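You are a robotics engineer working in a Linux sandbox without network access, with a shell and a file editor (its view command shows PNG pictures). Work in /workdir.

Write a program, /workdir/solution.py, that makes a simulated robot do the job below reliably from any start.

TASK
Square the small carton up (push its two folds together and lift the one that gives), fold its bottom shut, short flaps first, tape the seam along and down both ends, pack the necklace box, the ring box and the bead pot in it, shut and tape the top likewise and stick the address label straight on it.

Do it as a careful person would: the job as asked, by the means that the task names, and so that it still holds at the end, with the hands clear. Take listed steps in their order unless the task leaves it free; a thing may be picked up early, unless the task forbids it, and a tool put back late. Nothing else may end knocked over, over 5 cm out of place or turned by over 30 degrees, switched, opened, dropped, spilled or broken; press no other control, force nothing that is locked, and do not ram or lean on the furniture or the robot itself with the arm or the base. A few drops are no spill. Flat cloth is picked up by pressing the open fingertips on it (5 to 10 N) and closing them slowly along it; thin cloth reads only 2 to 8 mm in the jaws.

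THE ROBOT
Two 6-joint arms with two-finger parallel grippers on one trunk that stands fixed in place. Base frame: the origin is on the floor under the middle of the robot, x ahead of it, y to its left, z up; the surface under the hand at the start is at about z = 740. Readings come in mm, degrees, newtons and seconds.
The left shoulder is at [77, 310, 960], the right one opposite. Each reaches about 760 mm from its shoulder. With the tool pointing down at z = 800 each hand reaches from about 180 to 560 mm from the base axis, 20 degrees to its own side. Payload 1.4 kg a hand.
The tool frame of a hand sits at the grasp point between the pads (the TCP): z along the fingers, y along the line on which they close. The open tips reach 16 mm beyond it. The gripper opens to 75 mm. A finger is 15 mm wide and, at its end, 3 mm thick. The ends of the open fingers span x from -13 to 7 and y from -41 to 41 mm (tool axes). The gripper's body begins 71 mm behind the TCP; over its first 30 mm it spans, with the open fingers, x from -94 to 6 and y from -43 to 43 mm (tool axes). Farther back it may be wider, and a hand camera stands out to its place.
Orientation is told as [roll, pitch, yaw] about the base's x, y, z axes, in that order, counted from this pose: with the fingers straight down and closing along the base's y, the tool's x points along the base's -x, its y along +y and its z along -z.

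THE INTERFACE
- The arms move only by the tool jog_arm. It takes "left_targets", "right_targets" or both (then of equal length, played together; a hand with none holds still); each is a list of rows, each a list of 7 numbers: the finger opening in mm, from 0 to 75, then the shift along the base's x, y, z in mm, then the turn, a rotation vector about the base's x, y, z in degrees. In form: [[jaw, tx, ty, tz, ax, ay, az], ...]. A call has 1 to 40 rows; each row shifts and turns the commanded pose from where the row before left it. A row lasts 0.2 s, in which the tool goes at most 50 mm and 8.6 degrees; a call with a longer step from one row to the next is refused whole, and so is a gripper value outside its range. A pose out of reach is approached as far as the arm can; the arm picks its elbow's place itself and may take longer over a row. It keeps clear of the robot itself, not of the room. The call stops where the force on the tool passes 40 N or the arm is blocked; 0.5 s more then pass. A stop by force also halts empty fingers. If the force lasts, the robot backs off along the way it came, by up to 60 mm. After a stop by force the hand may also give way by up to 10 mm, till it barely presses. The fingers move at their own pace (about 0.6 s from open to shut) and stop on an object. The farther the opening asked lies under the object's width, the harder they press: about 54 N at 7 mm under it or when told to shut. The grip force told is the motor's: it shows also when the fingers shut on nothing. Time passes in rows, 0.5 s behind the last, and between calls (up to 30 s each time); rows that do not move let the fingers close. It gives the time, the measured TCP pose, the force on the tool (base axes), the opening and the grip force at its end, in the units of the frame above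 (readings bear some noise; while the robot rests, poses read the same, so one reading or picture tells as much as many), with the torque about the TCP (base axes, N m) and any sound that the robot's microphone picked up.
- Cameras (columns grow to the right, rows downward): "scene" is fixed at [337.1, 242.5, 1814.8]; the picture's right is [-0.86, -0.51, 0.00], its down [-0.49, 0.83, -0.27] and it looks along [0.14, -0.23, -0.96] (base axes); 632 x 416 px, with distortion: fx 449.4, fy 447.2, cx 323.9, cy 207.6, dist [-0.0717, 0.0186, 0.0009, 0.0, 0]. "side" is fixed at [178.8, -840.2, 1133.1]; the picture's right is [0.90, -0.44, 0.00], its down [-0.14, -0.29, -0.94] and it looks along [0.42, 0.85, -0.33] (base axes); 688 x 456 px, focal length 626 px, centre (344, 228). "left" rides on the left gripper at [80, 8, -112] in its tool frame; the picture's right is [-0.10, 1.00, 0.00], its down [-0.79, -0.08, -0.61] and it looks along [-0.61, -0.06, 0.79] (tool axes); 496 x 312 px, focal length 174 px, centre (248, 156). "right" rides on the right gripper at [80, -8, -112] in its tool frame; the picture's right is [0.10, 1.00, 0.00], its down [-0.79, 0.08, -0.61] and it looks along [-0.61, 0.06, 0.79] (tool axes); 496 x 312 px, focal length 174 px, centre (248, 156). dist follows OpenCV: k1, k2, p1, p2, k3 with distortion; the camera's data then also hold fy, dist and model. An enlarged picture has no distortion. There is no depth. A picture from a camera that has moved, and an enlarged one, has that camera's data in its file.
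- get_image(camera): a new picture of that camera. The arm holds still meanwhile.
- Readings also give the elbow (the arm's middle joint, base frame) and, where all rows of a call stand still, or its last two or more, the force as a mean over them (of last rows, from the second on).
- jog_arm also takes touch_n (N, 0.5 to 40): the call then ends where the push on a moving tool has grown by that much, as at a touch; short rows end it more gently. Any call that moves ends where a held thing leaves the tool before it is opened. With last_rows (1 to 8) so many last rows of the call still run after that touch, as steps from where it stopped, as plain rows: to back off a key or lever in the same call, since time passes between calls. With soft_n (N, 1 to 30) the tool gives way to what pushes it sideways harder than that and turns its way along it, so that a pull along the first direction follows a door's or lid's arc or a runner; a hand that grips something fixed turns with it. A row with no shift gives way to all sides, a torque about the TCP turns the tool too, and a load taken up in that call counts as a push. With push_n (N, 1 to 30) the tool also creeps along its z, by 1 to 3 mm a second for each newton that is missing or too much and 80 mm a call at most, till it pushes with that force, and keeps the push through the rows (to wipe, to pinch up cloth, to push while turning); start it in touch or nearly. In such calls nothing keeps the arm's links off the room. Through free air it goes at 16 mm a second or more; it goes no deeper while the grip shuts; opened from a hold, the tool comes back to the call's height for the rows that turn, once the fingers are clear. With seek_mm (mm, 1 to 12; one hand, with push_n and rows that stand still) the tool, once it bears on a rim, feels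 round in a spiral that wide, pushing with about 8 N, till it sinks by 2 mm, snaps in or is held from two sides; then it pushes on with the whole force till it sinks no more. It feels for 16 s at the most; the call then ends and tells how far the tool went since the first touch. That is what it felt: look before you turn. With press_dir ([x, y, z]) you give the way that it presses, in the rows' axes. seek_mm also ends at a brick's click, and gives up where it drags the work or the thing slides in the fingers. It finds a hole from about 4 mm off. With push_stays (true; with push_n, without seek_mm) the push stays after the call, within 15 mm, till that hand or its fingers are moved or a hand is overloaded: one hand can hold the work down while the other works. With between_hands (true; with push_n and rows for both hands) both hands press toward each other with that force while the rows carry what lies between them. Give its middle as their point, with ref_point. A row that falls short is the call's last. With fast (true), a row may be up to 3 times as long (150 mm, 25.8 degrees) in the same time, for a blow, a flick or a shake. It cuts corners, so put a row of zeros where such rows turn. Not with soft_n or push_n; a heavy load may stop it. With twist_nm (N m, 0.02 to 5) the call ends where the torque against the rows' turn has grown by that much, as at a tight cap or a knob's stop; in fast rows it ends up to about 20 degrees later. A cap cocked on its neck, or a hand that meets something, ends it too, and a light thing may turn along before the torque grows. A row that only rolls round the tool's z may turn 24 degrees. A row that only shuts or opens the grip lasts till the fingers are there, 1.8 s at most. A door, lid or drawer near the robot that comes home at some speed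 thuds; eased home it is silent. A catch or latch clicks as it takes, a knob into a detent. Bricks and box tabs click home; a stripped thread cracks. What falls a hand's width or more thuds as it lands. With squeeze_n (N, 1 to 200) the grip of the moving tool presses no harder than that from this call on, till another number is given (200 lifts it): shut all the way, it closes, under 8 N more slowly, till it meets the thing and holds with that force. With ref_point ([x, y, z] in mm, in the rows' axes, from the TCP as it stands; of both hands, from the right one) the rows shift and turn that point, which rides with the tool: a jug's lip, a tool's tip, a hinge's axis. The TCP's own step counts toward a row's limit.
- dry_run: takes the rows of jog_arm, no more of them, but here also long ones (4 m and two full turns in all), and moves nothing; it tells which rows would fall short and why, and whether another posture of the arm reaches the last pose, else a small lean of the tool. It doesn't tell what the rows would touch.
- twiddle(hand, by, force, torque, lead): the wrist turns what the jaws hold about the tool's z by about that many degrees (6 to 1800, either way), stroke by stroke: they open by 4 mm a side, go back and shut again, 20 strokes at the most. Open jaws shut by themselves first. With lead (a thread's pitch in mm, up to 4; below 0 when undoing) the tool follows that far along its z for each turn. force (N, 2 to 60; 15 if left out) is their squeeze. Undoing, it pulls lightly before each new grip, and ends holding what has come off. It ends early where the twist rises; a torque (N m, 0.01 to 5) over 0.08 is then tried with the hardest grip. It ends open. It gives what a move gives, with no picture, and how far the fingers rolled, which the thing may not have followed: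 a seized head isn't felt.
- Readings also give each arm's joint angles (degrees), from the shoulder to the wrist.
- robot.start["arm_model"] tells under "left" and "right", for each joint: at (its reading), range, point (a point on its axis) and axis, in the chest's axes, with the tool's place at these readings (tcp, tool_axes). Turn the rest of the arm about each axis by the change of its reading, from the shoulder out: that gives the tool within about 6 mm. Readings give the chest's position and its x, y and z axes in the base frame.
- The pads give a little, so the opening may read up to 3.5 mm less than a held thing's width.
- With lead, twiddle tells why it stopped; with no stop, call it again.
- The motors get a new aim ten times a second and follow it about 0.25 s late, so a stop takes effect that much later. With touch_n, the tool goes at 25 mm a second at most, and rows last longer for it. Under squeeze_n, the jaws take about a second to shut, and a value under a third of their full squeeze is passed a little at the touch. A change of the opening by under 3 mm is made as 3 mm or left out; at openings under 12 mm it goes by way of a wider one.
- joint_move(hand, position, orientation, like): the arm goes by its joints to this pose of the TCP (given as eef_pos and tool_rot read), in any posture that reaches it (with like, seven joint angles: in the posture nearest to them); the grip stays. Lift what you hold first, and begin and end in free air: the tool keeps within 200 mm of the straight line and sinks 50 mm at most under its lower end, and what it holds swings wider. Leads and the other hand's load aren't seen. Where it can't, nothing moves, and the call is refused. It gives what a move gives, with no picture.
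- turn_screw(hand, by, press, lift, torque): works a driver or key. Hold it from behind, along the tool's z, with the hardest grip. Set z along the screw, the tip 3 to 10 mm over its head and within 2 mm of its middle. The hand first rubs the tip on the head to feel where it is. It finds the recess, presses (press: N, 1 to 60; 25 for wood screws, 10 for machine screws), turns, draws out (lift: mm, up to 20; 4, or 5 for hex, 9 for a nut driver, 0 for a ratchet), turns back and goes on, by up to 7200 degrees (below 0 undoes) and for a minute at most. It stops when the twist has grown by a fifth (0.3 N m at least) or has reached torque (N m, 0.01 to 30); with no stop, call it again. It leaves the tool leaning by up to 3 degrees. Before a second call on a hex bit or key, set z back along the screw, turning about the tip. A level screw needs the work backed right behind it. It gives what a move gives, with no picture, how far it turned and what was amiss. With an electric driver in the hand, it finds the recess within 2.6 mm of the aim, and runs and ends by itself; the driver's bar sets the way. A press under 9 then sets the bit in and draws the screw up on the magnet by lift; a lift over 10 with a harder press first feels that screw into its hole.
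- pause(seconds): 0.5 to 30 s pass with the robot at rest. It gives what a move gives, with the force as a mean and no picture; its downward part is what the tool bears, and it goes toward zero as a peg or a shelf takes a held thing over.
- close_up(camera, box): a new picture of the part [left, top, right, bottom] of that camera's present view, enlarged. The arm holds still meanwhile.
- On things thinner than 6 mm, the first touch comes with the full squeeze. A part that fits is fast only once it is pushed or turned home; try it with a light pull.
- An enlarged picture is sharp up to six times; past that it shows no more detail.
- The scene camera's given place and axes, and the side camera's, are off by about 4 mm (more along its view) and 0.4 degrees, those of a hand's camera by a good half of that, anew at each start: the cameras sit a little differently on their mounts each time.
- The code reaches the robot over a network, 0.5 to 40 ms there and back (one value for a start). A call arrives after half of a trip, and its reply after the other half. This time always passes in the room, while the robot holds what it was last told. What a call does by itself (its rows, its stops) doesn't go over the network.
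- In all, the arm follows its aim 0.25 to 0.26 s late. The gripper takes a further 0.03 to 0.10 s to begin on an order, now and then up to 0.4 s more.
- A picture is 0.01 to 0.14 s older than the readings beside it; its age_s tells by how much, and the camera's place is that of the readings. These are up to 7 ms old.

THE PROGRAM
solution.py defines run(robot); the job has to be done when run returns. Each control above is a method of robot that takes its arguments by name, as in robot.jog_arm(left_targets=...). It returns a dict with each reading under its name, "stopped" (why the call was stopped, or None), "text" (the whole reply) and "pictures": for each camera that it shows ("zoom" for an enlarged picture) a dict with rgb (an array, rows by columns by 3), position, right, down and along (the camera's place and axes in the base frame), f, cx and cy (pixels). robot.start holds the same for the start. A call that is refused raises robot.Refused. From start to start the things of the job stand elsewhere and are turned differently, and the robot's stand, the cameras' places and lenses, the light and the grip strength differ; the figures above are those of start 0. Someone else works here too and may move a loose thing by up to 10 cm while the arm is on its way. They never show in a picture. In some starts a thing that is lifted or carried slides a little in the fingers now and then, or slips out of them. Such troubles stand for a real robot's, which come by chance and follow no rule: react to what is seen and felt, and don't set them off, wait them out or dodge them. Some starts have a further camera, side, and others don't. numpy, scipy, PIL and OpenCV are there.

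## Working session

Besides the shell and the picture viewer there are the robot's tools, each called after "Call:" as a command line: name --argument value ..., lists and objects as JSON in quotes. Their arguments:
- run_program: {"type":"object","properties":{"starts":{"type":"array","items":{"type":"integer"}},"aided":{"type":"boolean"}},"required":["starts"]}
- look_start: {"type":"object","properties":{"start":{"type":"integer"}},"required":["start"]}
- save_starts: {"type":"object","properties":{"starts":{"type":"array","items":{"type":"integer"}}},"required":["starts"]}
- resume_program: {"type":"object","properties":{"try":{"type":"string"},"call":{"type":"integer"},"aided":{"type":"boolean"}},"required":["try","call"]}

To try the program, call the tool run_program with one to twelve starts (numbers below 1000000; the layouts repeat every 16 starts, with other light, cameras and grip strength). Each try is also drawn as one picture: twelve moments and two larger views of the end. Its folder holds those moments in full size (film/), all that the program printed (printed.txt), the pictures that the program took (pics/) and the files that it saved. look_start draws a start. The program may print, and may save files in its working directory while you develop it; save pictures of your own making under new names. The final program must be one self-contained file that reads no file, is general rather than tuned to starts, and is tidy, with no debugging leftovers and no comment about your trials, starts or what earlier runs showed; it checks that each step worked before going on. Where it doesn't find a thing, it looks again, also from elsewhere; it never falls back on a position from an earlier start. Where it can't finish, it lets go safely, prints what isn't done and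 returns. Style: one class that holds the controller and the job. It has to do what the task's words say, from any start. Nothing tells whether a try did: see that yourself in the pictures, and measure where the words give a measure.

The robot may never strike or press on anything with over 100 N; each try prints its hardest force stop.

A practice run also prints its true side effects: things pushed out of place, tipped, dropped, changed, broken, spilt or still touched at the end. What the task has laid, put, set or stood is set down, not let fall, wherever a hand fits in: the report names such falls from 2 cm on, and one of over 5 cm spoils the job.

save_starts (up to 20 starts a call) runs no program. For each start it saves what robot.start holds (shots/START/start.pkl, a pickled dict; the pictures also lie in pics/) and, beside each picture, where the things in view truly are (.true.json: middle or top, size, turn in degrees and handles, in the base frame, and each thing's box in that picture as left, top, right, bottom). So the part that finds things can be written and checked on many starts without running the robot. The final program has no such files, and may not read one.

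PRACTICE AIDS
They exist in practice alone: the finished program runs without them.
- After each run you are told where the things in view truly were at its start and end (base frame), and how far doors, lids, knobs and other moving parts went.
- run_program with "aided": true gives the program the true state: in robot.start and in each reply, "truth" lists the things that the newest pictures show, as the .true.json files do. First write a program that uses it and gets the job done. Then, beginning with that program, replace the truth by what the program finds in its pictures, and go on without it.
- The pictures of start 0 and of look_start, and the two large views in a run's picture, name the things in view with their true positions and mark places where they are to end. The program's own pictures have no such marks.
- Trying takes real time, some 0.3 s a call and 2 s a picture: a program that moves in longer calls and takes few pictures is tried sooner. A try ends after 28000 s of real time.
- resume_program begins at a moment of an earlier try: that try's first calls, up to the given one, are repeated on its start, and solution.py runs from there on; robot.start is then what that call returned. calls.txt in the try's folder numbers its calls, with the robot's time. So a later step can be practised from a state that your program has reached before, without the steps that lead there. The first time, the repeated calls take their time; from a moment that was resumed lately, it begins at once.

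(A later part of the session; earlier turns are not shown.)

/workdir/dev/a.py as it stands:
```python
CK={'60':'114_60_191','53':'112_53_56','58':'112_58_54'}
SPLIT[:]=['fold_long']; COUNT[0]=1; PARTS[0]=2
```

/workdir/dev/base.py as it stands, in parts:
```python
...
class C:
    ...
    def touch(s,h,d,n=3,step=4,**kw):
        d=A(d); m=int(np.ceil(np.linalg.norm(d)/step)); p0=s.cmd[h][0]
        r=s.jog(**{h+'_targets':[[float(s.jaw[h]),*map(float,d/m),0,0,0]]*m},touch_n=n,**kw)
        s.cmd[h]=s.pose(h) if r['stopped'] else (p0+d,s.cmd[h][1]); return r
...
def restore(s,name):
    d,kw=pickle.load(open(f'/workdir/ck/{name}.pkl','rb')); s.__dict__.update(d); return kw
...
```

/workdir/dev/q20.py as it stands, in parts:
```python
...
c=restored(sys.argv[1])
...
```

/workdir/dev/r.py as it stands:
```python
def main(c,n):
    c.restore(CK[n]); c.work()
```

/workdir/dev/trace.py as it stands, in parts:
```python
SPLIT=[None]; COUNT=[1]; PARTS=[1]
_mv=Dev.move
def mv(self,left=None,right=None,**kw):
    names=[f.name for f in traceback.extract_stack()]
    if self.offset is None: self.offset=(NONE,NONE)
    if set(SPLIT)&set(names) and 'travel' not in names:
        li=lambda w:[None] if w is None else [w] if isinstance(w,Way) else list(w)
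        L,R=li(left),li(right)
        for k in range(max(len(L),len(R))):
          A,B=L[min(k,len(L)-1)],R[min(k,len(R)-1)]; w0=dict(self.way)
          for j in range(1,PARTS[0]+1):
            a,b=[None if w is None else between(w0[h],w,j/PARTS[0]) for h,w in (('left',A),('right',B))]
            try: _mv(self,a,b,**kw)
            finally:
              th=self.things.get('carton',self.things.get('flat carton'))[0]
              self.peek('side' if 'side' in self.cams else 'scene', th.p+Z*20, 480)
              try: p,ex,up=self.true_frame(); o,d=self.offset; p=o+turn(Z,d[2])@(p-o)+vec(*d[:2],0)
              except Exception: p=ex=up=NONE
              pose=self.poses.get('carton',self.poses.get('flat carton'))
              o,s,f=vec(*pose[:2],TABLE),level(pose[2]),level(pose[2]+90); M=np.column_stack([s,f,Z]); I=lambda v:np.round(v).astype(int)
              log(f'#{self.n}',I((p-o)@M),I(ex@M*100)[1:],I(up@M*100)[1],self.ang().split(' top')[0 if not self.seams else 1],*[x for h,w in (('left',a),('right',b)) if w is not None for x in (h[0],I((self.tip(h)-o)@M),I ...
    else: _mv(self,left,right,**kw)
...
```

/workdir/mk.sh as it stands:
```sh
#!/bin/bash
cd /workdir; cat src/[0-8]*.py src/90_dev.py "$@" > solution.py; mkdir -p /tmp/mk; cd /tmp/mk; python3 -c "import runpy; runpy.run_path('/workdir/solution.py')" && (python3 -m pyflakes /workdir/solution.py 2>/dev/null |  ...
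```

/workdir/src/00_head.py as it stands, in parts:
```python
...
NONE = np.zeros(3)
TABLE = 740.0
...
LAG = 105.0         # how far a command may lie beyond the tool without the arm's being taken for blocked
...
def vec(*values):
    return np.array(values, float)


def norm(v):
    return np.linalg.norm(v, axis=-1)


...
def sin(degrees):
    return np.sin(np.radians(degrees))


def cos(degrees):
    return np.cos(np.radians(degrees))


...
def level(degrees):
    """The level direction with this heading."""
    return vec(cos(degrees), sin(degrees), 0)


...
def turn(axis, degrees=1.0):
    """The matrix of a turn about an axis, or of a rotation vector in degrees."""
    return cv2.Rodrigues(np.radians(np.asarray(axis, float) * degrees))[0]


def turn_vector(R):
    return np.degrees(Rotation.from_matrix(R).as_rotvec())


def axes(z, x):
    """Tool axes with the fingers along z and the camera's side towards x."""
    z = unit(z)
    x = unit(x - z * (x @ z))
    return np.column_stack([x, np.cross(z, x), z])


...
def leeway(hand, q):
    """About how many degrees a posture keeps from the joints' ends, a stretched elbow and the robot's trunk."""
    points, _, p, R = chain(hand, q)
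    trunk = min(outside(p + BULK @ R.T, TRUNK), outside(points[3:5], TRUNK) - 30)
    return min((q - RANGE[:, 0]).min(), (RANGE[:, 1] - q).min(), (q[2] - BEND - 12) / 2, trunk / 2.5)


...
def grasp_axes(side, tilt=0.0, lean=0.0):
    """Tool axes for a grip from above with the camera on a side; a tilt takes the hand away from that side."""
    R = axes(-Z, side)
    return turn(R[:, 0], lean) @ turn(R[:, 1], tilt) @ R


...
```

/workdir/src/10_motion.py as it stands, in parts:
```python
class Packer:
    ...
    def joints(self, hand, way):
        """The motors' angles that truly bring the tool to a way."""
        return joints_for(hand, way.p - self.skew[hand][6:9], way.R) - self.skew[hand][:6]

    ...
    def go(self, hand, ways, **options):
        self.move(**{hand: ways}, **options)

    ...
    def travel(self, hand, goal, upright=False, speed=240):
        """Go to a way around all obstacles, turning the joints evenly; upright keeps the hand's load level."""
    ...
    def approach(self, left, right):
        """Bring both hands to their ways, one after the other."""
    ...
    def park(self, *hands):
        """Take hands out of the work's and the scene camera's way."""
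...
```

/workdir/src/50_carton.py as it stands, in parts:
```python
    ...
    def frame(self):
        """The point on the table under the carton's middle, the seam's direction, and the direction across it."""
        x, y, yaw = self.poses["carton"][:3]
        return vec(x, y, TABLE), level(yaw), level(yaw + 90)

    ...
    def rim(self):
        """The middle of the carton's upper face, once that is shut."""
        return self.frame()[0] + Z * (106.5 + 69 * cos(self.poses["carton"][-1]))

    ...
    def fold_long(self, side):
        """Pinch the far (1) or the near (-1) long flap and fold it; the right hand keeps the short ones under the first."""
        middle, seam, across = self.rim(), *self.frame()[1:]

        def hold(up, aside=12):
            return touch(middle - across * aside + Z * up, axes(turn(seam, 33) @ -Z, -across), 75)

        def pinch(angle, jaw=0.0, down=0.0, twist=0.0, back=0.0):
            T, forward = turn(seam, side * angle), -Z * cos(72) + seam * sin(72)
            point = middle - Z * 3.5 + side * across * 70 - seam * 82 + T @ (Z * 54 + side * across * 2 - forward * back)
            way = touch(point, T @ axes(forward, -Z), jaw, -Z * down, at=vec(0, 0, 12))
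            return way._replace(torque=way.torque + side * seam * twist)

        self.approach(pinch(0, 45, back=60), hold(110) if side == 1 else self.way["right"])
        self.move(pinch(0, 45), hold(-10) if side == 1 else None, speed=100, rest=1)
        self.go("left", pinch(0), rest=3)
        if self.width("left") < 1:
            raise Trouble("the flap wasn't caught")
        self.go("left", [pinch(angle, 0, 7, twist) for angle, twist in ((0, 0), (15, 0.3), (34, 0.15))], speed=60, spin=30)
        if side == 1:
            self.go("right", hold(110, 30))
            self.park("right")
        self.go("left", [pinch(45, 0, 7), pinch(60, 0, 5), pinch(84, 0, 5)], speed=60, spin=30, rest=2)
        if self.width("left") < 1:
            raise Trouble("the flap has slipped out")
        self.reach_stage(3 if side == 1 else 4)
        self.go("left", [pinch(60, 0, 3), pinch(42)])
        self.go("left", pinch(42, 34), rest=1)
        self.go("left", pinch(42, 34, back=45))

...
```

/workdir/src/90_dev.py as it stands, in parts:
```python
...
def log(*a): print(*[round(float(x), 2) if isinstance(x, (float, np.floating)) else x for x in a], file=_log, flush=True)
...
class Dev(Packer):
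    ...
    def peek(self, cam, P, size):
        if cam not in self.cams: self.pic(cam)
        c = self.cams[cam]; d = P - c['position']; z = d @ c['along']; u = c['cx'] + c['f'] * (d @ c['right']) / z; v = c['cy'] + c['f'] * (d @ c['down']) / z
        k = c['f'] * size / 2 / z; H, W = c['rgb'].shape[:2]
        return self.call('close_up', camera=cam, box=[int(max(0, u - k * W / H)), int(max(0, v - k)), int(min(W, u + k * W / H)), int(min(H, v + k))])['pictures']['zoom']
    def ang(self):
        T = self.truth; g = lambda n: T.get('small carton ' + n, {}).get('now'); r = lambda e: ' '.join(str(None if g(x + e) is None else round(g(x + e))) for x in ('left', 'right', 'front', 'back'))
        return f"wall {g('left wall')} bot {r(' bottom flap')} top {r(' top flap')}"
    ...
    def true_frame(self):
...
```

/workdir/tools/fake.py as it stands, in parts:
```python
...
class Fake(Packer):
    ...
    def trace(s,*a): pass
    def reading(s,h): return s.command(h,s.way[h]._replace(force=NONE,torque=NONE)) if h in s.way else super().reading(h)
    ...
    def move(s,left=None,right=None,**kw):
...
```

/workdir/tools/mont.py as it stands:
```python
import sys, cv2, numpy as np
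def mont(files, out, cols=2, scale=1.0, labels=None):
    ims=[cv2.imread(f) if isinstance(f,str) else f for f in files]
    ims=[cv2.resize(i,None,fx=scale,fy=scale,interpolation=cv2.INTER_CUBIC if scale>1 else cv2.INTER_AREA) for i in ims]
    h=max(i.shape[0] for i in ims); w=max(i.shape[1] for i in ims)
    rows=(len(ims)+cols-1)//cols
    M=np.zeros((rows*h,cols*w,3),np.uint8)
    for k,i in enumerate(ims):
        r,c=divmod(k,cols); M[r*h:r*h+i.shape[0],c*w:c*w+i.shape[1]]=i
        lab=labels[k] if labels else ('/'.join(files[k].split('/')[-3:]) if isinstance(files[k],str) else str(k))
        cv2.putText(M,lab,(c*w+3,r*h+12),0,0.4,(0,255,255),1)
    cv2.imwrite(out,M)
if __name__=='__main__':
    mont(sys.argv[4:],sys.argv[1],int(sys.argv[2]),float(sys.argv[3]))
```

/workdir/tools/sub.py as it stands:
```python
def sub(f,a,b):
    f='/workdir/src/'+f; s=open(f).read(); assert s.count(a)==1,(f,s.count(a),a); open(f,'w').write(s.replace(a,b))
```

Call:
resume_program --try "114_start60" --call 191 --aided true

```text
start 60: the program ran to its end; ended at 376 s after 38 calls; force stops 0; side effects: none; picture: runs/116_start60/film.png
truly, at the start (base frame, mm): small carton middle [436.0, -63.0, 742.0], turned -106.0 degrees; necklace box middle [336.0, 152.0, 753.0], turned 171.0 degrees; small carton inside top [393.0, -50.0, 813.0], turned -106.0 degrees; ring box middle [367.0, 334.0, 758.0], turned 117.0 degrees; bead pot middle [475.0, 218.0, 767.0], turned -163.0 degrees; address label middle [570.0, 131.0, 815.0], turned -81.0 degrees; small carton front bottom flap middle [353.0, -38.0, 742.0], turned to 0.0 degrees (shut 90.0, open 0.0); small carton left bottom flap middle [365.0, -11.0, 748.0], turned to 0.0 degrees (shut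 90.0, open 0.0); small carton back bottom flap middle [313.0, -173.0, 751.0], turned to 0.0 degrees (shut 90.0, open 0.0); small carton left wall middle [444.0, -34.0, 748.0], turned to 2.0 degrees (shut 90.0, open 0.0); small carton back wall middle [396.0, -197.0, 751.0], turned to 178.0 degrees (shut 90.0, open 0.0); small carton left top flap middle [523.0, -57.0, 748.0], turned to 0.0 degrees (shut 90.0, open 0.0); small carton front top flap middle [519.0, -87.0, 742.0], turned to 0.0 degrees (shut 90.0, open 0.0); small carton back top flap middle [479.0, -221.0, 751.0], turned to 0.0 degrees (shut 90.0, open 0.0); label feeder middle [607.0, 137.0, 777.0], turned -81.0 degrees
truly, at the end (base frame, mm): small carton middle [407.0, -226.0, 861.0], turned -45.0 degrees; necklace box middle [336.0, 152.0, 753.0], turned 171.0 degrees; small carton inside top [458.0, -175.0, 906.0], turned -45.0 degrees; ring box middle [367.0, 334.0, 758.0], turned 117.0 degrees; bead pot middle [475.0, 218.0, 767.0], turned -163.0 degrees; address label middle [570.0, 131.0, 815.0], turned -81.0 degrees; red tape gun middle [448.0, -562.0, 769.0], turned 20.0 degrees; small carton front bottom flap middle [407.0, -226.0, 948.0], turned to 0.1 degrees (shut 90.0, open 0.0); small carton front top flap middle [408.0, -226.0, 775.0], turned to 1.1 degrees (shut 90.0, open 0.0); small carton right bottom flap middle [508.0, -223.0, 910.0], turned to 87.7 degrees (shut 90.0, open 0.0); small carton right wall middle [532.0, -249.0, 861.0], turned to 87.2 degrees (shut 90.0, open 0.0)
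truly, parts that move: small carton front bottom flap turns from 90 (shut) to 0 (open) degrees: 0 at the start, 0 to 0.1 on the way, 0.1 at the end; small carton left bottom flap turns from 90 (shut) to 0 (open) degrees: 0 at the start, 0 to 92.4 on the way, 76.1 at the end; small carton back bottom flap turns from 90 (shut) to 0 (open) degrees: 0 at the start, -7.6 to 35.2 on the way, 16.9 at the end; small carton left wall turns from 90 (shut) to 0 (open) degrees: 2 at the start, 2 to 87.5 on the way, 87.2 at the end; small carton back wall turns from 90 (shut) to 0 (open) degrees: 178 at the start, 92.5 to 178 on the way, 92.8 at the end; small carton left top flap turns from 90 (shut) to 0 (open) degrees: 0 at the start, 0 to 0 on the way, -0 at the end; small carton front top flap turns from 90 (shut) to 0 (open) degrees: 0 at the start, 0 to 1.1 on the way, 1.1 at the end; small carton back top flap turns from 90 (shut) to 0 (open) degrees: 0 at the start, 0 to 0.9 on the way, 0.8 at the end
trouble: an arm was stopped (stopped in row 3 (left hand): the arm was blocked; the commanded pose is now the measured one)
```

```bash
cd /workdir && grep -vE '^confirm [0-9]{1,2}$' runs/116_start60/log.txt | tail -n +9 | cut -c1-220
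```

```text
#210 [  6  -2 121] [-2  0] 0 wall 87.2 bot 91 90 0 14 l [-81  60 221] [-2  2 -2] [0 0 0] 3 lag 72 13 F [-1  1  7]
#212 [  6  -2 121] [-2  0] 0 wall 87.2 bot 91 90 0 23 l [-80  53 219] [-2  3 -2] [0 1 0] 3 lag 75 13 F [-3  1  8]
#214 [  6  -2 121] [-2  0] 0 wall 87.2 bot 91 90 0 33 l [-80  45 214] [-2  3 -2] [0 1 0] 3 lag 75 13 F [-1  1  8]
#216 [  6  -2 121] [-2  0] 0 wall 87.2 bot 91 90 0 33 r [ -2 -21 224] [-2  0 -1] [0 0 0] 74 lag 2 0 F [0 0 0]
#218 [  6  -2 121] [-2  0] 0 wall 87.2 bot 90 90 0 33 r [ -2 -29 283] [-2  1 -3] [0 0 0] 74 lag 3 0 F [-1  1  0]
   !#220 stopped in row 3 (left hand): the arm was blocked; the commanded pose is now the measured one
#221 [ 13   1 129] [-2  4] 6 wall 87.2 bot 81 90 0 35 l [-76  41 223] [ 2  3 10] [ 0 -2  0] 3 lag 0 0 F [ 1 -1  1]
TROUBLE #221 an arm was stopped (stopped in row 3 (left hand): the arm was blocked; the commanded pose is now the measured one) ['fold_long:1317', 'go:522', 'mv:1960', 'move:1866', 'move:519', 'play:545']
   m#228 0.05 [ 458 -173  -44    0   -3   73   73    0   -3    0] [ 459.2 -176.   -45.6] wall 87.2 bot 76 88 0 17 top 0 0 1 1
END cpu 1.32
```

```bash
cd /workdir && cat > dev/x.py <<'E'
def main(c,n):
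    c.restore('114_60_191'); c.park('right')
    for name,P,R in (('flat',vec(440,120,TABLE+1),axes(-Z*cos(60)+level(-40)*sin(60),Z)),('mid',vec(440,100,TABLE+1),axes(-Z*cos(35)+level(-40)*sin(35),Z)),('down',vec(400,60,TABLE+1),grasp_axes(level(150),0))):
        w=lambda up,F:touch(P+Z*up,R,0,-Z*F)
        try:
            c.travel('left',w(70,0)); c.go('left',w(5,0),speed=60)
            for F in (4,6,7,8,9,10,11,12,14,16,19,22,26,30):
                global LAG; LAG=160.
                c.go('left',w(0,F),speed=60,rest=0)
                log(name,F,'lag',c.asked['left'][0]-c.reading('left')[0],norm(c.asked['left'][0]-c.reading('left')[0]),norm(turn_vector(c.asked['left'][1]@c.reading('left')[1].T)),c.read['left_ft_force'],c.read['time_s'])
        except Trouble as e: log(name,F,e,c.read['time_s'],c.read['text'][-400:])
        c.go('left',w(0,0),speed=100); c.go('left',w(70,0))
E
./mk.sh dev/x.py
```

```text
built
```

Call:
resume_program --try "114_start60" --call 191

```text
start 60: the program ran to its end; ended at 331 s after 0 calls; force stops 0; side effects: none; picture: runs/117_start60/film.png
truly, at the start (base frame, mm): small carton middle [436.0, -63.0, 742.0], turned -106.0 degrees; necklace box middle [336.0, 152.0, 753.0], turned 171.0 degrees; small carton inside top [393.0, -50.0, 813.0], turned -106.0 degrees; ring box middle [367.0, 334.0, 758.0], turned 117.0 degrees; bead pot middle [475.0, 218.0, 767.0], turned -163.0 degrees; address label middle [570.0, 131.0, 815.0], turned -81.0 degrees; small carton front bottom flap middle [353.0, -38.0, 742.0], turned to 0.0 degrees (shut 90.0, open 0.0); small carton left bottom flap middle [365.0, -11.0, 748.0], turned to 0.0 degrees (shut 90.0, open 0.0); small carton back bottom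 flap middle [313.0, -173.0, 751.0], turned to 0.0 degrees (shut 90.0, open 0.0); small carton left wall middle [444.0, -34.0, 748.0], turned to 2.0 degrees (shut 90.0, open 0.0); small carton back wall middle [396.0, -197.0, 751.0], turned to 178.0 degrees (shut 90.0, open 0.0); small carton left top flap middle [523.0, -57.0, 748.0], turned to 0.0 degrees (shut 90.0, open 0.0); small carton front top flap middle [519.0, -87.0, 742.0], turned to 0.0 degrees (shut 90.0, open 0.0); small carton back top flap middle [479.0, -221.0, 751.0], turned to 0.0 degrees (shut 90.0, open 0.0); label feeder middle [607.0, 137.0, 777.0], turned -81.0 degrees
truly, at the end (base frame, mm): small carton middle [404.0, -211.0, 861.0], turned -53.0 degrees; necklace box middle [336.0, 152.0, 753.0], turned 171.0 degrees; small carton inside top [461.0, -168.0, 906.0], turned -53.0 degrees; ring box middle [367.0, 334.0, 758.0], turned 117.0 degrees; bead pot middle [475.0, 218.0, 767.0], turned -163.0 degrees; address label middle [570.0, 131.0, 815.0], turned -81.0 degrees; red tape gun middle [448.0, -562.0, 769.0], turned 20.0 degrees; small carton front bottom flap middle [404.0, -211.0, 948.0], turned to 0.1 degrees (shut 90.0, open 0.0); small carton right bottom flap middle [506.0, -225.0, 921.0], turned to 69.3 degrees (shut 90.0, open 0.0); small carton right wall middle [524.0, -252.0, 861.0], turned to 87.2 degrees (shut 90.0, open 0.0); small carton front top flap middle [404.0, -211.0, 775.0], turned to 0.6 degrees (shut 90.0, open 0.0)
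truly, parts that move: small carton front bottom flap turns from 90 (shut) to 0 (open) degrees: 0 at the start, 0 to 0.1 on the way, 0.1 at the end; small carton left bottom flap turns from 90 (shut) to 0 (open) degrees: 0 at the start, 0 to 0 on the way, 0 at the end; small carton back bottom flap turns from 90 (shut) to 0 (open) degrees: 0 at the start, 0 to 0 on the way, 0 at the end; small carton left wall turns from 90 (shut) to 0 (open) degrees: 2 at the start, 2 to 2 on the way, 2 at the end; small carton back wall turns from 90 (shut) to 0 (open) degrees: 178 at the start, 178 to 178 on the way, 178 at the end; small carton left top flap turns from 90 (shut) to 0 (open) degrees: 0 at the start, 0 to 0 on the way, 0 at the end; small carton front top flap turns from 90 (shut) to 0 (open) degrees: 0 at the start, 0 to 0.6 on the way, 0.6 at the end; small carton back top flap turns from 90 (shut) to 0 (open) degrees: 0 at the start, 0 to 0 on the way, 0 at the end
FAILED UnboundLocalError("cannot access local variable 'F' where it is not associated with a value")
```

```bash
cd /workdir && cut -c1-200 runs/117_start60/log.txt | grep -v '^left_\|^right_\|^chest'
```

```text
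run:1942 main:1956 UnboundLocalError("cannot access local variable 'F' where it is not associated with a value")
END cpu 0.0
```

```bash
cd /workdir && cat > dev/x.py <<'E'
def main(c,n):
    global LAG; LAG=170.
    c.restore('114_60_191'); c.park('right')
    for name,P,R in (('flat',vec(500,-10,TABLE+1),axes(-Z*cos(50)+level(-50)*sin(50),-Z)),('mid',vec(480,0,TABLE+1),axes(-Z*cos(35)+level(-40)*sin(35),Z)),('down',vec(400,30,TABLE+1),grasp_axes(level(150),0))):
        w=lambda up,F:touch(P+Z*up,R,0,-Z*F); F=0
        if leeway('left',c.joints('left',w(0,0)))<3: R=R@turn(Z,180)
        try:
            c.travel('left',w(70,0)); c.go('left',w(5,0),speed=60)
            for F in (4,6,7,8,9,10,11,12,14,16,19,22,26,30):
                c.go('left',w(0,F),speed=60,rest=0)
                log(name,F,'lag',c.asked['left'][0]-c.reading('left')[0],norm(c.asked['left'][0]-c.reading('left')[0]),norm(turn_vector(c.asked['left'][1]@c.reading('left')[1].T)),c.read['left_ft_force'],c.read['time_s'])
        except Trouble as e: log(name,F,e,c.read['time_s'])
        if F: c.go('left',w(0,0),speed=100); c.go('left',w(70,0))
E
./mk.sh dev/x.py
```

```text
built
```

Call:
resume_program --try "114_start60" --call 191

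```text
start 60: the program ran to its end; ended at 384 s after 50 calls; force stops 0; side effects: none; picture: runs/118_start60/film.png
truly, at the start (base frame, mm): small carton middle [436.0, -63.0, 742.0], turned -106.0 degrees; necklace box middle [336.0, 152.0, 753.0], turned 171.0 degrees; small carton inside top [393.0, -50.0, 813.0], turned -106.0 degrees; ring box middle [367.0, 334.0, 758.0], turned 117.0 degrees; bead pot middle [475.0, 218.0, 767.0], turned -163.0 degrees; address label middle [570.0, 131.0, 815.0], turned -81.0 degrees; small carton front bottom flap middle [353.0, -38.0, 742.0], turned to 0.0 degrees (shut 90.0, open 0.0); small carton left bottom flap middle [365.0, -11.0, 748.0], turned to 0.0 degrees (shut 90.0, open 0.0); small carton back bottom flap middle [313.0, -173.0, 751.0], turned to 0.0 degrees (shut 90.0, open 0.0); small carton left wall middle [444.0, -34.0, 748.0], turned to 2.0 degrees (shut 90.0, open 0.0); small carton back wall middle [396.0, -197.0, 751.0], turned to 178.0 degrees (shut 90.0, open 0.0); small carton left top flap middle [523.0, -57.0, 748.0], turned to 0.0 degrees (shut 90.0, open 0.0); small carton front top flap middle [519.0, -87.0, 742.0], turned to 0.0 degrees (shut 90.0, open 0.0); small carton back top flap middle [479.0, -221.0, 751.0], turned to 0.0 degrees (shut 90.0, open 0.0); label feeder middle [607.0, 137.0, 777.0], turned -81.0 degrees
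truly, at the end (base frame, mm): small carton middle [400.0, -218.0, 861.0], turned -51.0 degrees; necklace box middle [336.0, 152.0, 753.0], turned 171.0 degrees; small carton inside top [456.0, -172.0, 906.0], turned -51.0 degrees; ring box middle [367.0, 334.0, 758.0], turned 117.0 degrees; bead pot middle [475.0, 218.0, 767.0], turned -163.0 degrees; address label middle [570.0, 131.0, 815.0], turned -81.0 degrees; small carton left top flap middle [394.0, -96.0, 779.0], turned to 0.0 degrees (shut 90.0, open 0.0); small carton left wall middle [394.0, -96.0, 861.0], turned to 87.2 degrees (shut 90.0, open 0.0); small carton left bottom flap middle [415.0, -124.0, 907.0], turned to 91.9 degrees (shut 90.0, open 0.0); small carton back top flap middle [515.0, -132.0, 775.0], turned to 0.8 degrees (shut 90.0, open 0.0); small carton back wall middle [516.0, -132.0, 861.0], turned to 92.8 degrees (shut 90.0, open 0.0); label feeder middle [607.0, 137.0, 777.0], turned -81.0 degrees; small carton back bottom flap middle [519.0, -129.0, 948.0], turned to -7.3 degrees (shut 90.0, open 0.0); small carton front top flap middle [401.0, -217.0, 775.0], turned to 0.6 degrees (shut 90.0, open 0.0); small carton front bottom flap middle [400.0, -218.0, 948.0], turned to 0.1 degrees (shut 90.0, open 0.0); small carton right bottom flap middle [502.0, -227.0, 921.0], turned to 69.2 degrees (shut 90.0, open 0.0)
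truly, parts that move: small carton front bottom flap turns from 90 (shut) to 0 (open) degrees: 0 at the start, 0 to 0.1 on the way, 0.1 at the end; small carton left bottom flap turns from 90 (shut) to 0 (open) degrees: 0 at the start, 0 to 92.4 on the way, 91.9 at the end; small carton back bottom flap turns from 90 (shut) to 0 (open) degrees: 0 at the start, -7.6 to 0 on the way, -7.3 at the end; small carton left wall turns from 90 (shut) to 0 (open) degrees: 2 at the start, 2 to 87.2 on the way, 87.2 at the end; small carton back wall turns from 90 (shut) to 0 (open) degrees: 178 at the start, 92.8 to 178 on the way, 92.8 at the end; small carton left top flap turns from 90 (shut) to 0 (open) degrees: 0 at the start, 0 to 0 on the way, 0 at the end; small carton front top flap turns from 90 (shut) to 0 (open) degrees: 0 at the start, 0 to 0.6 on the way, 0.6 at the end; small carton back top flap turns from 90 (shut) to 0 (open) degrees: 0 at the start, 0 to 0.8 on the way, 0.8 at the end
```

```bash
cd /workdir && cut -c1-200 runs/118_start60/log.txt | grep -v '^left_\|^right_\|^chest'
```

```text
flat 4 lag [-19.8  11.5 -34.8] 41.61 4.97 [-2.5, -0.2, 12.9] 339.1
flat 6 lag [-29.9  18.4 -45.5] 57.49 7.52 [1.9, -2.1, 13.5] 340.0
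flat 7 lag [-35.2  21.5 -50.5] 65.2 8.76 [1.6, -2.6, 13.4] 340.7
flat 8 lag [-40.6  25.  -55.2] 72.97 10.06 [2.4, -3.3, 15.4] 341.4
flat 9 lag [-46.2  28.1 -59.2] 80.16 11.12 [1.0, -3.4, 16.5] 342.1
flat 10 lag [-51.4  31.8 -63.7] 87.84 12.37 [2.5, -3.9, 16.7] 342.9
flat 11 lag [-56.8  35.2 -68.4] 95.6 13.83 [4.0, -4.1, 19.7] 343.6
flat 12 lag [-60.7  38.1 -72. ] 101.62 14.98 [3.7, -5.1, 18.8] 344.3
flat 14 lag [-71.7  45.4 -79.7] 116.43 17.61 [4.6, -6.6, 20.2] 345.2
flat 16 lag [-83.   52.4 -87.1] 131.18 20.17 [4.2, -3.4, 21.0] 346.1
   !#204 stopped in row 3 (left hand): the arm was blocked (hand on something outside); the commanded pose is now the measured one
flat 19 an arm was stopped (stopped in row 3 (left hand): the arm was blocked (hand on something outside); the commanded pose is now the measured one) 347.8
mid 4 lag [ -9.5   6.3 -23.1] 25.7 2.34 [-1.5, 0.4, 8.6] 354.5
mid 6 lag [-17.1  12.9 -31.6] 38.22 4.42 [-1.8, 1.5, 11.4] 355.5
mid 7 lag [-21.9  14.4 -35.6] 44.2 5.45 [-2.8, 1.1, 13.2] 356.2
mid 8 lag [-26.3  17.2 -39.5] 50.47 6.56 [-3.2, 2.7, 16.7] 356.9
mid 9 lag [-30.6  20.3 -43.6] 57.0 7.68 [-3.1, 2.3, 16.1] 357.6
mid 10 lag [-34.2  24.  -47.1] 62.9 8.7 [-3.8, 2.5, 19.2] 358.4
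mid 11 lag [-38.9  26.5 -51.1] 69.46 9.53 [-5.1, 2.7, 17.3] 359.1
mid 12 lag [-43.3  29.8 -54.9] 76.01 10.75 [-3.4, 2.0, 19.3] 359.8
mid 14 lag [-51.5  36.6 -61.8] 88.39 12.7 [-5.9, 4.1, 21.3] 360.7
mid 16 lag [-61.3  41.8 -68.5] 101.05 14.84 [-5.2, 2.4, 23.7] 361.6
mid 19 lag [-72.6  50.8 -75.4] 116.34 17.51 [-4.4, 2.9, 27.2] 362.6
mid 22 lag [-83.1  59.3 -79.3] 129.32 19.89 [-2.9, 2.9, 29.5] 363.5
   !#221 stopped in row 2 (left hand): the arm was blocked (hand on something outside); the commanded pose is now the measured one
mid 26 an arm was stopped (stopped in row 2 (left hand): the arm was blocked (hand on something outside); the commanded pose is now the measured one) 364.7
down 4 lag [  6.8  -7.1 -11.9] 15.43 2.49 [-1.0, 1.1, 8.7] 372.6
down 6 lag [  6.4  -6.1 -17.7] 19.76 2.23 [0.5, -0.2, 10.3] 373.3
down 7 lag [  6.9  -5.1 -20.3] 22.02 2.25 [-2.8, 2.7, 11.3] 374.0
down 8 lag [  6.2  -4.8 -23.5] 24.75 2.19 [0.2, -0.5, 12.5] 374.7
down 9 lag [  5.5  -4.6 -26.1] 27.03 2.03 [0.6, -1.3, 13.5] 375.4
down 10 lag [  4.4  -5.  -29.1] 29.83 1.97 [2.4, -1.4, 16.3] 376.1
down 11 lag [  4.9  -3.8 -32.1] 32.65 2.07 [-0.5, 0.0, 15.5] 376.9
down 12 lag [  4.7  -2.8 -34.8] 35.27 2.01 [-1.0, 1.3, 16.0] 377.6
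down 14 lag [  4.   -1.7 -40.3] 40.53 1.85 [-1.8, 0.4, 18.8] 378.3
down 16 lag [  2.9  -1.1 -45.9] 46.04 1.67 [0.4, 0.4, 20.9] 379.0
down 19 lag [  1.1  -0.1 -53.8] 53.82 1.62 [-2.0, 1.8, 25.3] 379.8
down 22 lag [  0.3   2.8 -62.5] 62.6 1.75 [-2.4, 0.2, 25.3] 380.5
down 26 lag [ -2.    5.1 -73.6] 73.85 1.79 [-0.6, -0.2, 29.4] 381.2
down 30 lag [ -1.5   6.3 -80.4] 80.71 1.89 [0.4, 0.0, 33.8] 381.9
END cpu 0.6
```

```bash
cd /workdir && cat > dev/x.py <<'E'
def main(c,n):
    global LAG; LAG=170.
    c.restore('114_60_191'); side=1
    middle, seam, across = c.rim(), *c.frame()[1:]
    def hold(up, aside=12): return touch(middle - across * aside + Z * up, axes(turn(seam, 33) @ -Z, -across), 75)
    def pinch(angle, jaw=0.0, down=0.0, twist=0.0, back=0.0):
        T, forward = turn(seam, side * angle), -Z * cos(72) + seam * sin(72)
        point = middle - Z * 3.5 + side * across * 70 - seam * 82 + T @ (Z * 54 + side * across * 2 - forward * back)
        way = touch(point, T @ axes(forward, -Z), jaw, -Z * down, at=vec(0, 0, 12))
        return way._replace(torque=way.torque + side * seam * twist)
    c.approach(pinch(0, 45, back=60), hold(110)); c.move(pinch(0, 45), hold(-10), speed=100, rest=1); c.go("left", pinch(0), rest=3)
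    for a in (0,15,28,36,44,52):
        for F in (4,6,7,8,9,10,12):
            try: c.go('left',pinch(a,0,F),speed=60,spin=30); e=''
            except Trouble as x: e='BLOCKED'
            log(a,F,'lag',norm(c.asked['left'][0]-c.reading('left')[0]),norm(turn_vector(c.asked['left'][1]@c.reading('left')[1].T)),c.read['left_ft_force'],c.read['left_moment'],c.read['left_joint angles'],c.read['time_s'],e)
            if e: break
        c.go('left',pinch(a,0,4),speed=60,spin=30)
        if a==28: c.go("right", hold(110, 30)); c.park('right')
E
./mk.sh dev/x.py
```

```text
built
```

Call:
resume_program --try "114_start60" --call 191

```text
start 60: the program ran to its end; ended at 377 s after 30 calls; force stops 0; side effects: order carton back bottom is still touched; picture: runs/119_start60/film.png
truly, at the start (base frame, mm): small carton middle [436.0, -63.0, 742.0], turned -106.0 degrees; necklace box middle [336.0, 152.0, 753.0], turned 171.0 degrees; small carton inside top [393.0, -50.0, 813.0], turned -106.0 degrees; ring box middle [367.0, 334.0, 758.0], turned 117.0 degrees; bead pot middle [475.0, 218.0, 767.0], turned -163.0 degrees; address label middle [570.0, 131.0, 815.0], turned -81.0 degrees; small carton front bottom flap middle [353.0, -38.0, 742.0], turned to 0.0 degrees (shut 90.0, open 0.0); small carton left bottom flap middle [365.0, -11.0, 748.0], turned to 0.0 degrees (shut 90.0, open 0.0); small carton back bottom flap middle [313.0, -173.0, 751.0], turned to 0.0 degrees (shut 90.0, open 0.0); small carton left wall middle [444.0, -34.0, 748.0], turned to 2.0 degrees (shut 90.0, open 0.0); small carton back wall middle [396.0, -197.0, 751.0], turned to 178.0 degrees (shut 90.0, open 0.0); small carton left top flap middle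 [523.0, -57.0, 748.0], turned to 0.0 degrees (shut 90.0, open 0.0); small carton front top flap middle [519.0, -87.0, 742.0], turned to 0.0 degrees (shut 90.0, open 0.0); small carton back top flap middle [479.0, -221.0, 751.0], turned to 0.0 degrees (shut 90.0, open 0.0); label feeder middle [607.0, 137.0, 777.0], turned -81.0 degrees
truly, at the end (base frame, mm): small carton middle [411.0, -214.0, 861.0], turned -53.0 degrees; necklace box middle [336.0, 152.0, 753.0], turned 171.0 degrees; small carton inside top [468.0, -170.0, 906.0], turned -53.0 degrees; ring box middle [367.0, 334.0, 758.0], turned 117.0 degrees; bead pot middle [475.0, 218.0, 767.0], turned -163.0 degrees; address label middle [570.0, 131.0, 815.0], turned -81.0 degrees; small carton left bottom flap middle [428.0, -120.0, 911.0], turned to 85.1 degrees (shut 90.0, open 0.0); small carton left wall middle [408.0, -91.0, 861.0], turned to 87.9 degrees (shut 90.0, open 0.0); small carton back bottom flap middle [506.0, -147.0, 935.0], turned to 50.7 degrees (shut 90.0, open 0.0); small carton front bottom flap middle [411.0, -214.0, 948.0], turned to 0.1 degrees (shut 90.0, open 0.0); small carton back wall middle [528.0, -130.0, 861.0], turned to 92.1 degrees (shut 90.0, open 0.0); small carton right bottom flap middle [511.0, -224.0, 909.0], turned to 88.4 degrees (shut 90.0, open 0.0); small carton left top flap middle [408.0, -91.0, 779.0], turned to 0.0 degrees (shut 90.0, open 0.0); small carton back top flap middle [527.0, -131.0, 775.0], turned to 1.0 degrees (shut 90.0, open 0.0); small carton right wall middle [531.0, -253.0, 861.0], turned to 87.9 degrees (shut 90.0, open 0.0); small carton front top flap middle [412.0, -213.0, 775.0], turned to 1.7 degrees (shut 90.0, open 0.0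)
truly, parts that move: small carton front bottom flap turns from 90 (shut) to 0 (open) degrees: 0 at the start, 0 to 0.1 on the way, 0.1 at the end; small carton left bottom flap turns from 90 (shut) to 0 (open) degrees: 0 at the start, 0 to 92.4 on the way, 85.1 at the end; small carton back bottom flap turns from 90 (shut) to 0 (open) degrees: 0 at the start, -7.6 to 50.7 on the way, 50.7 at the end; small carton left wall turns from 90 (shut) to 0 (open) degrees: 2 at the start, 2 to 88.2 on the way, 87.9 at the end; small carton back wall turns from 90 (shut) to 0 (open) degrees: 178 at the start, 91.8 to 178 on the way, 92.1 at the end; small carton left top flap turns from 90 (shut) to 0 (open) degrees: 0 at the start, 0 to 0 on the way, 0 at the end; small carton front top flap turns from 90 (shut) to 0 (open) degrees: 0 at the start, -0.9 to 3.1 on the way, 1.7 at the end; small carton back top flap turns from 90 (shut) to 0 (open) degrees: 0 at the start, 0 to 1 on the way, 1 at the end
```

```bash
cd /workdir && cut -c1-200 runs/119_start60/log.txt | grep -v '^left_\|^right_\|^chest'
```

```text
confirm 0
0 4 lag 40.03 7.14 [-1.1, 0.7, 2.9] [-0.17, -0.01, 0.04] [33.8, 22.2, 0.0, 110.1, -19.5, 68.6, -6.3] 345.6 
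0 6 lag 60.15 10.78 [0.4, 0.0, 6.6] [-0.09, 0.05, 0.06] [33.6, 22.2, 0.0, 110.1, -19.4, 68.7, -6.3] 346.6 
0 7 lag 69.96 12.56 [0.3, 1.0, 9.0] [-0.03, 0.13, -0.01] [33.7, 22.2, 0.0, 110.1, -19.3, 68.7, -6.3] 347.3 
0 8 lag 79.67 14.34 [-0.2, 0.1, 8.7] [0.02, 0.16, -0.01] [33.8, 22.2, 0.0, 110.1, -19.2, 68.8, -6.3] 348.0 
   !#201 stopped in row 1 (left hand): the arm was blocked; the commanded pose is now the measured one
0 9 lag 0.0 0.0 [0.0, 0.3, 0.0] [-0.01, 0.05, -0.03] [33.7, 22.1, 0.0, 110.1, -20.5, 68.5, -5.9] 349.2 BLOCKED
15 4 lag 43.78 7.3 [1.4, -0.7, 3.8] [-0.21, 0.08, -0.04] [39.2, 20.8, 0.0, 113.3, -22.6, 79.0, -17.8] 351.6 
15 6 lag 64.43 11.08 [0.7, 1.2, 10.3] [0.3, 0.39, 0.03] [39.2, 20.9, 0.0, 113.3, -22.6, 78.9, -17.9] 352.6 
   !#205 stopped in row 1 (left hand): the arm was blocked; the commanded pose is now the measured one
15 7 lag 0.0 0.0 [-0.3, 0.7, 0.8] [0.03, 0.19, -0.06] [39.1, 20.8, 0.0, 113.4, -23.7, 79.0, -17.6] 353.8 BLOCKED
28 4 lag 44.91 7.54 [0.7, -0.3, 4.7] [-0.11, 0.2, 0.04] [43.6, 21.0, 0.0, 116.7, -27.8, 86.7, -28.1] 356.2 
   !#208 stopped in row 2 (left hand): the arm was blocked; the commanded pose is now the measured one
28 6 lag 0.0 0.0 [-0.2, 0.1, -0.3] [0.02, 0.25, -0.01] [43.6, 20.9, 0.0, 116.9, -29.2, 87.0, -27.8] 357.7 BLOCKED
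36 4 lag 45.8 7.65 [2.1, -1.5, 4.3] [-0.32, 0.14, 0.2] [46.2, 21.8, 0.0, 118.6, -32.1, 90.7, -35.3] 365.7 
36 6 lag 66.48 11.5 [-0.3, -0.9, 7.4] [-0.05, 0.16, 0.08] [46.4, 22.0, 0.0, 118.7, -32.2, 91.2, -35.4] 366.6 
   !#214 stopped in row 1 (left hand): the arm was blocked; the commanded pose is now the measured one
36 7 lag 0.0 0.0 [0.4, 0.4, 0.0] [-0.11, 0.1, 0.0] [46.5, 22.1, 0.0, 118.6, -35.3, 91.5, -35.4] 367.8 BLOCKED
44 4 lag 45.13 7.32 [-1.3, 2.7, 4.3] [-0.44, -0.04, -0.08] [48.8, 23.9, 0.0, 119.8, -36.5, 95.8, -42.8] 370.5 
   !#217 stopped in row 2 (left hand): the arm was blocked; the commanded pose is now the measured one
44 6 lag 0.0 0.0 [-0.1, -0.1, 0.7] [-0.14, 0.12, 0.02] [48.7, 23.9, 0.0, 119.9, -39.7, 95.8, -42.3] 372.1 BLOCKED
52 4 lag 44.52 7.23 [1.2, -0.3, 6.5] [-0.15, 0.02, 0.1] [50.9, 26.5, 0.0, 121.2, -42.2, 99.5, -50.3] 374.5 
   !#220 stopped in row 2 (left hand): the arm was blocked; the commanded pose is now the measured one
52 6 lag 0.0 0.0 [-0.1, -0.2, 0.3] [-0.09, 0.11, 0.04] [50.8, 26.4, 0.0, 121.1, -45.2, 99.6, -50.1] 376.0 BLOCKED
END cpu 0.58
```

```bash
cd /workdir && python3 - <<'E'
exec(open('/workdir/tools/sub.py').read())
sub('50_carton.py','[pinch(angle, 0, 7, twist) for angle, twist in ((0, 0), (15, 0.3), (34, 0.15))], speed=60, spin=30)','[pinch(*step) for step in ((0, 0, 7), (15, 0, 7, 0.3), (30, 0, 6.5, 0.15), (45, 0, 5))], speed=60, spin=30)')
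sub('50_carton.py','[pinch(45, 0, 7), pinch(60, 0, 5), pinch(84, 0, 5)]','[pinch(60, 0, 5), pinch(84, 0, 4.5)]')
s=open('/workdir/dev/trace.py').read()
s=s.replace("""        L,R=li(left),li(right)
""","""        L,R=li(left),li(right)
        if WHOLE[0] and any(w is not None and norm(w.force)>5.2 for w in L+R): _mv(self,left,right,**kw); L,R=L[-1:],R[-1:]
""").replace("PARTS=[1]","PARTS=[1]; WHOLE=[1]")
open('/workdir/dev/trace.py','w').write(s)
E
sed -i 's/PARTS\[0\]=2/PARTS[0]=1/' dev/a.py; ./mk.sh dev/r.py dev/trace.py dev/a.py
```

```text
built
```

Call:
resume_program --try "114_start60" --call 191 --aided true

```text
start 60: the program ran to its end; ended at 368 s after 28 calls; force stops 0; side effects: none; picture: runs/120_start60/film.png
truly, at the start (base frame, mm): small carton middle [436.0, -63.0, 742.0], turned -106.0 degrees; necklace box middle [336.0, 152.0, 753.0], turned 171.0 degrees; small carton inside top [393.0, -50.0, 813.0], turned -106.0 degrees; ring box middle [367.0, 334.0, 758.0], turned 117.0 degrees; bead pot middle [475.0, 218.0, 767.0], turned -163.0 degrees; address label middle [570.0, 131.0, 815.0], turned -81.0 degrees; small carton front bottom flap middle [353.0, -38.0, 742.0], turned to 0.0 degrees (shut 90.0, open 0.0); small carton left bottom flap middle [365.0, -11.0, 748.0], turned to 0.0 degrees (shut 90.0, open 0.0); small carton back bottom flap middle [313.0, -173.0, 751.0], turned to 0.0 degrees (shut 90.0, open 0.0); small carton left wall middle [444.0, -34.0, 748.0], turned to 2.0 degrees (shut 90.0, open 0.0); small carton back wall middle [396.0, -197.0, 751.0], turned to 178.0 degrees (shut 90.0, open 0.0); small carton left top flap middle [523.0, -57.0, 748.0], turned to 0.0 degrees (shut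 90.0, open 0.0); small carton front top flap middle [519.0, -87.0, 742.0], turned to 0.0 degrees (shut 90.0, open 0.0); small carton back top flap middle [479.0, -221.0, 751.0], turned to 0.0 degrees (shut 90.0, open 0.0); label feeder middle [607.0, 137.0, 777.0], turned -81.0 degrees
truly, at the end (base frame, mm): small carton middle [404.0, -212.0, 861.0], turned -54.0 degrees; necklace box middle [336.0, 152.0, 753.0], turned 171.0 degrees; ring box middle [367.0, 334.0, 758.0], turned 117.0 degrees; bead pot middle [475.0, 218.0, 767.0], turned -163.0 degrees; address label middle [570.0, 131.0, 815.0], turned -81.0 degrees; red tape gun middle [448.0, -562.0, 769.0], turned 20.0 degrees; small carton front bottom flap middle [405.0, -212.0, 948.0], turned to 0.1 degrees (shut 90.0, open 0.0); small carton right bottom flap middle [505.0, -226.0, 909.0], turned to 88.4 degrees (shut 90.0, open 0.0); small carton right wall middle [524.0, -256.0, 861.0], turned to 87.2 degrees (shut 90.0, open 0.0); small carton front top flap middle [405.0, -212.0, 775.0], turned to 0.9 degrees (shut 90.0, open 0.0)
truly, parts that move: small carton front bottom flap turns from 90 (shut) to 0 (open) degrees: 0 at the start, 0 to 0.1 on the way, 0.1 at the end; small carton left bottom flap turns from 90 (shut) to 0 (open) degrees: 0 at the start, 0 to 92.4 on the way, 82.8 at the end; small carton back bottom flap turns from 90 (shut) to 0 (open) degrees: 0 at the start, -7.6 to 83.3 on the way, 41 at the end; small carton left wall turns from 90 (shut) to 0 (open) degrees: 2 at the start, 2 to 87.5 on the way, 87.2 at the end; small carton back wall turns from 90 (shut) to 0 (open) degrees: 178 at the start, 92.5 to 178 on the way, 92.8 at the end; small carton left top flap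 turns from 90 (shut) to 0 (open) degrees: 0 at the start, 0 to 0 on the way, 0 at the end; small carton front top flap turns from 90 (shut) to 0 (open) degrees: 0 at the start, 0 to 0.9 on the way, 0.9 at the end; small carton back top flap turns from 90 (shut) to 0 (open) degrees: 0 at the start, 0 to 1 on the way, 0.4 at the end
```

```bash
cd /workdir && cut -c1-200 runs/120_start60/log.txt
```

```text
STEP #191 331s fold the bottom's far flap
confirm 0
#196 [  5  -3 121] [-1  0] 0 wall 87.2 bot 92 91 0 -8 l [-81  73 224] [-3  1 -1] [0 0 0] 45 lag 3 0 F [-2  0  0] r [  0 -10 174] [0 2 9] [1 0 0] 74 lag 9 1 F [-2 -2  2]
#198 [  5  -3 121] [-1  0] 0 wall 87.5 bot 92 92 0 -1 l [-80  73 226] [-2  1  1] [0 0 0] 3 lag 3 0 F [-1  0  0]
#201 [  6  -3 121] [-2  0] 0 wall 87.4 bot 92 91 0 44 l [-80  36 211] [-2  2  0] [-1  0  0] 3 lag 56 10 F [-1  0  6]
#203 [  6  -3 121] [-2  0] 0 wall 87.3 bot 84 88 0 44 r [ -1 -29 283] [-1  1 -2] [0 0 0] 74 lag 3 0 F [ 0 -1 -1]
#206 [  6  -3 121] [-2  0] 0 wall 87.2 bot 86 89 0 59 l [-79  27 200] [-1  2  0] [-1  0  0] 2 lag 54 10 F [-2  0  5]
#208 [  6  -3 122] [-3  0] 0 wall 87.4 bot 89 90 0 83 l [-79  19 180] [-1  2  1] [-1  0  0] 2 lag 46 8 F [-1  0  6]
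#210 [  6  -3 122] [-2  0] 0 wall 87.2 bot 86 89 0 61 l [-79  28 199] [-1  2 -1] [1 0 1] 3 lag 32 6 F [1 0 1]
#212 [  8  -4 121] [-3  0] 0 wall 87.2 bot 83 88 0 43 l [-78  38 213] [0 1 0] [1 0 0] 3 lag 1 1 F [1 1 0]
#214 [  7  -4 121] [-3  0] 0 wall 87.2 bot 83 88 0 41 l [-77  37 212] [1 1 0] [1 0 0] 34 lag 1 1 F [ 0  0 -1]
#216 [  7  -4 121] [-3  0] 0 wall 87.2 bot 83 88 0 41 l [-120   28  220] [ 1  1 -2] [0 0 0] 34 lag 3 0 F [2 0 0]
   m#218 0.03 [ 464 -167  -55    0   -1   85   85    0   36    0] [ 464.2 -171.7  -55.3] wall 87.2 bot 83 88 0 41 top 0 0 1 0
END cpu 1.16
```

```bash
cd /workdir && sed -n '124,140p' runs/112_start60/calls.txt | tr '\n' ';'; cat > dev/x.py <<'E'
def main(c,n):
    for cam in ('side','scene'):
        try: c.peek(cam,vec(463,-165,860),520)
        except Exception as e: log(e)
    c.offset=(NONE,NONE)
    try: log(c.true_frame())
    except Exception: pass
    log(c.ang(), c.read['left_width'], c.read['left_ft_force'], c.read['right_ft_force'])
E
./mk.sh dev/x.py
```

```text
124 317.8 s close_up;125 318.4 s close_up;126 323.0 s jog_arm;127 328.2 s jog_arm;128 328.2 s close_up;129 330.5 s jog_arm;130 332.0 s jog_arm;131 335.7 s jog_arm;132 337.1 s jog_arm;133 341.4 s jog_arm;134 343.8 s jog_arm;135 345.5 s jog_arm;136 346.8 s jog_arm;137 347.8 s jog_arm;138 353.8 s jog_arm;139 353.8 s close_up;140 355.6 s close_up;built
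```

Call:
resume_program --try "112_start60" --call 131 --aided true

```text
start 60: the program ran to its end; ended at 336 s after 4 calls; force stops 0; side effects: order carton left bottom is still touched; order carton back bottom is still touched; picture: runs/121_start60/film.png
truly, at the start (base frame, mm): small carton middle [436.0, -63.0, 742.0], turned -106.0 degrees; necklace box middle [336.0, 152.0, 753.0], turned 171.0 degrees; small carton inside top [393.0, -50.0, 813.0], turned -106.0 degrees; ring box middle [367.0, 334.0, 758.0], turned 117.0 degrees; bead pot middle [475.0, 218.0, 767.0], turned -163.0 degrees; address label middle [570.0, 131.0, 815.0], turned -81.0 degrees; small carton front bottom flap middle [353.0, -38.0, 742.0], turned to 0.0 degrees (shut 90.0, open 0.0); small carton left bottom flap middle [365.0, -11.0, 748.0], turned to 0.0 degrees (shut 90.0, open 0.0); small carton back bottom flap middle [313.0, -173.0, 751.0], turned to 0.0 degrees (shut 90.0, open 0.0); small carton left wall middle [444.0, -34.0, 748.0], turned to 2.0 degrees (shut 90.0, open 0.0); small carton back wall middle [396.0, -197.0, 751.0], turned to 178.0 degrees (shut 90.0, open 0.0); small carton left top flap middle [523.0, -57.0, 748.0], turned to 0.0 degrees (shut 90.0, open 0.0); small carton front top flap middle [519.0, -87.0, 742.0], turned to 0.0 degrees (shut 90.0, open 0.0); small carton back top flap middle [479.0, -221.0, 751.0], turned to 0.0 degrees (shut 90.0, open 0.0); label feeder middle [607.0, 137.0, 777.0], turned -81.0 degrees
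truly, at the end (base frame, mm): small carton middle [412.0, -227.0, 861.0], turned -53.0 degrees; necklace box middle [336.0, 152.0, 753.0], turned 171.0 degrees; small carton inside top [468.0, -185.0, 908.0], turned -53.0 degrees; ring box middle [367.0, 334.0, 758.0], turned 117.0 degrees; bead pot middle [475.0, 218.0, 767.0], turned -163.0 degrees; address label middle [570.0, 131.0, 815.0], turned -81.0 degrees; small carton left bottom flap middle [428.0, -128.0, 910.0], turned to 90.8 degrees (shut 90.0, open 0.0); small carton front bottom flap middle [410.0, -229.0, 948.0], turned to -1.3 degrees (shut 90.0, open 0.0); small carton back bottom flap middle [515.0, -142.0, 951.0], turned to 12.6 degrees (shut 90.0, open 0.0); small carton right bottom flap middle [507.0, -239.0, 926.0], turned to 63.9 degrees (shut 90.0, open 0.0); small carton back wall middle [523.0, -136.0, 866.0], turned to 87.2 degrees (shut 90.0, open 0.0); small carton left wall middle [406.0, -100.0, 863.0], turned to 92.7 degrees (shut 90.0, open 0.0); small carton right wall middle [529.0, -263.0, 864.0], turned to 92.7 degrees (shut 90.0, open 0.0); small carton front top flap middle [415.0, -225.0, 775.0], turned to 1.1 degrees (shut 90.0, open 0.0); small carton left top flap middle [408.0, -98.0, 781.0], turned to -0.0 degrees (shut 90.0, open 0.0); small carton back top flap middle [525.0, -134.0, 779.0], turned to 0.4 degrees (shut 90.0, open 0.0)
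truly, parts that move: small carton front bottom flap turns from 90 (shut) to 0 (open) degrees: 0 at the start, -1.3 to 0 on the way, -1.3 at the end; small carton left bottom flap turns from 90 (shut) to 0 (open) degrees: 0 at the start, 0 to 90.8 on the way, 90.8 at the end; small carton back bottom flap turns from 90 (shut) to 0 (open) degrees: 0 at the start, -9.1 to 12.6 on the way, 12.6 at the end; small carton left wall turns from 90 (shut) to 0 (open) degrees: 2 at the start, 2 to 92.7 on the way, 92.7 at the end; small carton back wall turns from 90 (shut) to 0 (open) degrees: 178 at the start, 87.2 to 178 on the way, 87.2 at the end; small carton left top flap turns from 90 (shut) to 0 (open) degrees: 0 at the start, 0 to 0 on the way, -0 at the end; small carton front top flap turns from 90 (shut) to 0 (open) degrees: 0 at the start, 0 to 1.1 on the way, 1.1 at the end; small carton back top flap turns from 90 (shut) to 0 (open) degrees: 0 at the start, 0 to 0.8 on the way, 0.4 at the end
```

```bash
cd /workdir && cat runs/121_start60/log.txt; python3 tools/mont.py view/a.png 2 1 $(ls runs/121_start60/pics/*zoom.png | tail -2)
```

```text
(array([ 467.6, -181.3,  863.5]), array([ 0.6, -0.8,  0. ]), array([ 0.,  0., -1.]))
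wall 92.7 bot 91 64 -1 13 top 0 None 1 0 12.2 [1.1, 5.5, 11.9] [-3.7, -1.8, 7.8]
END cpu 0.05
```

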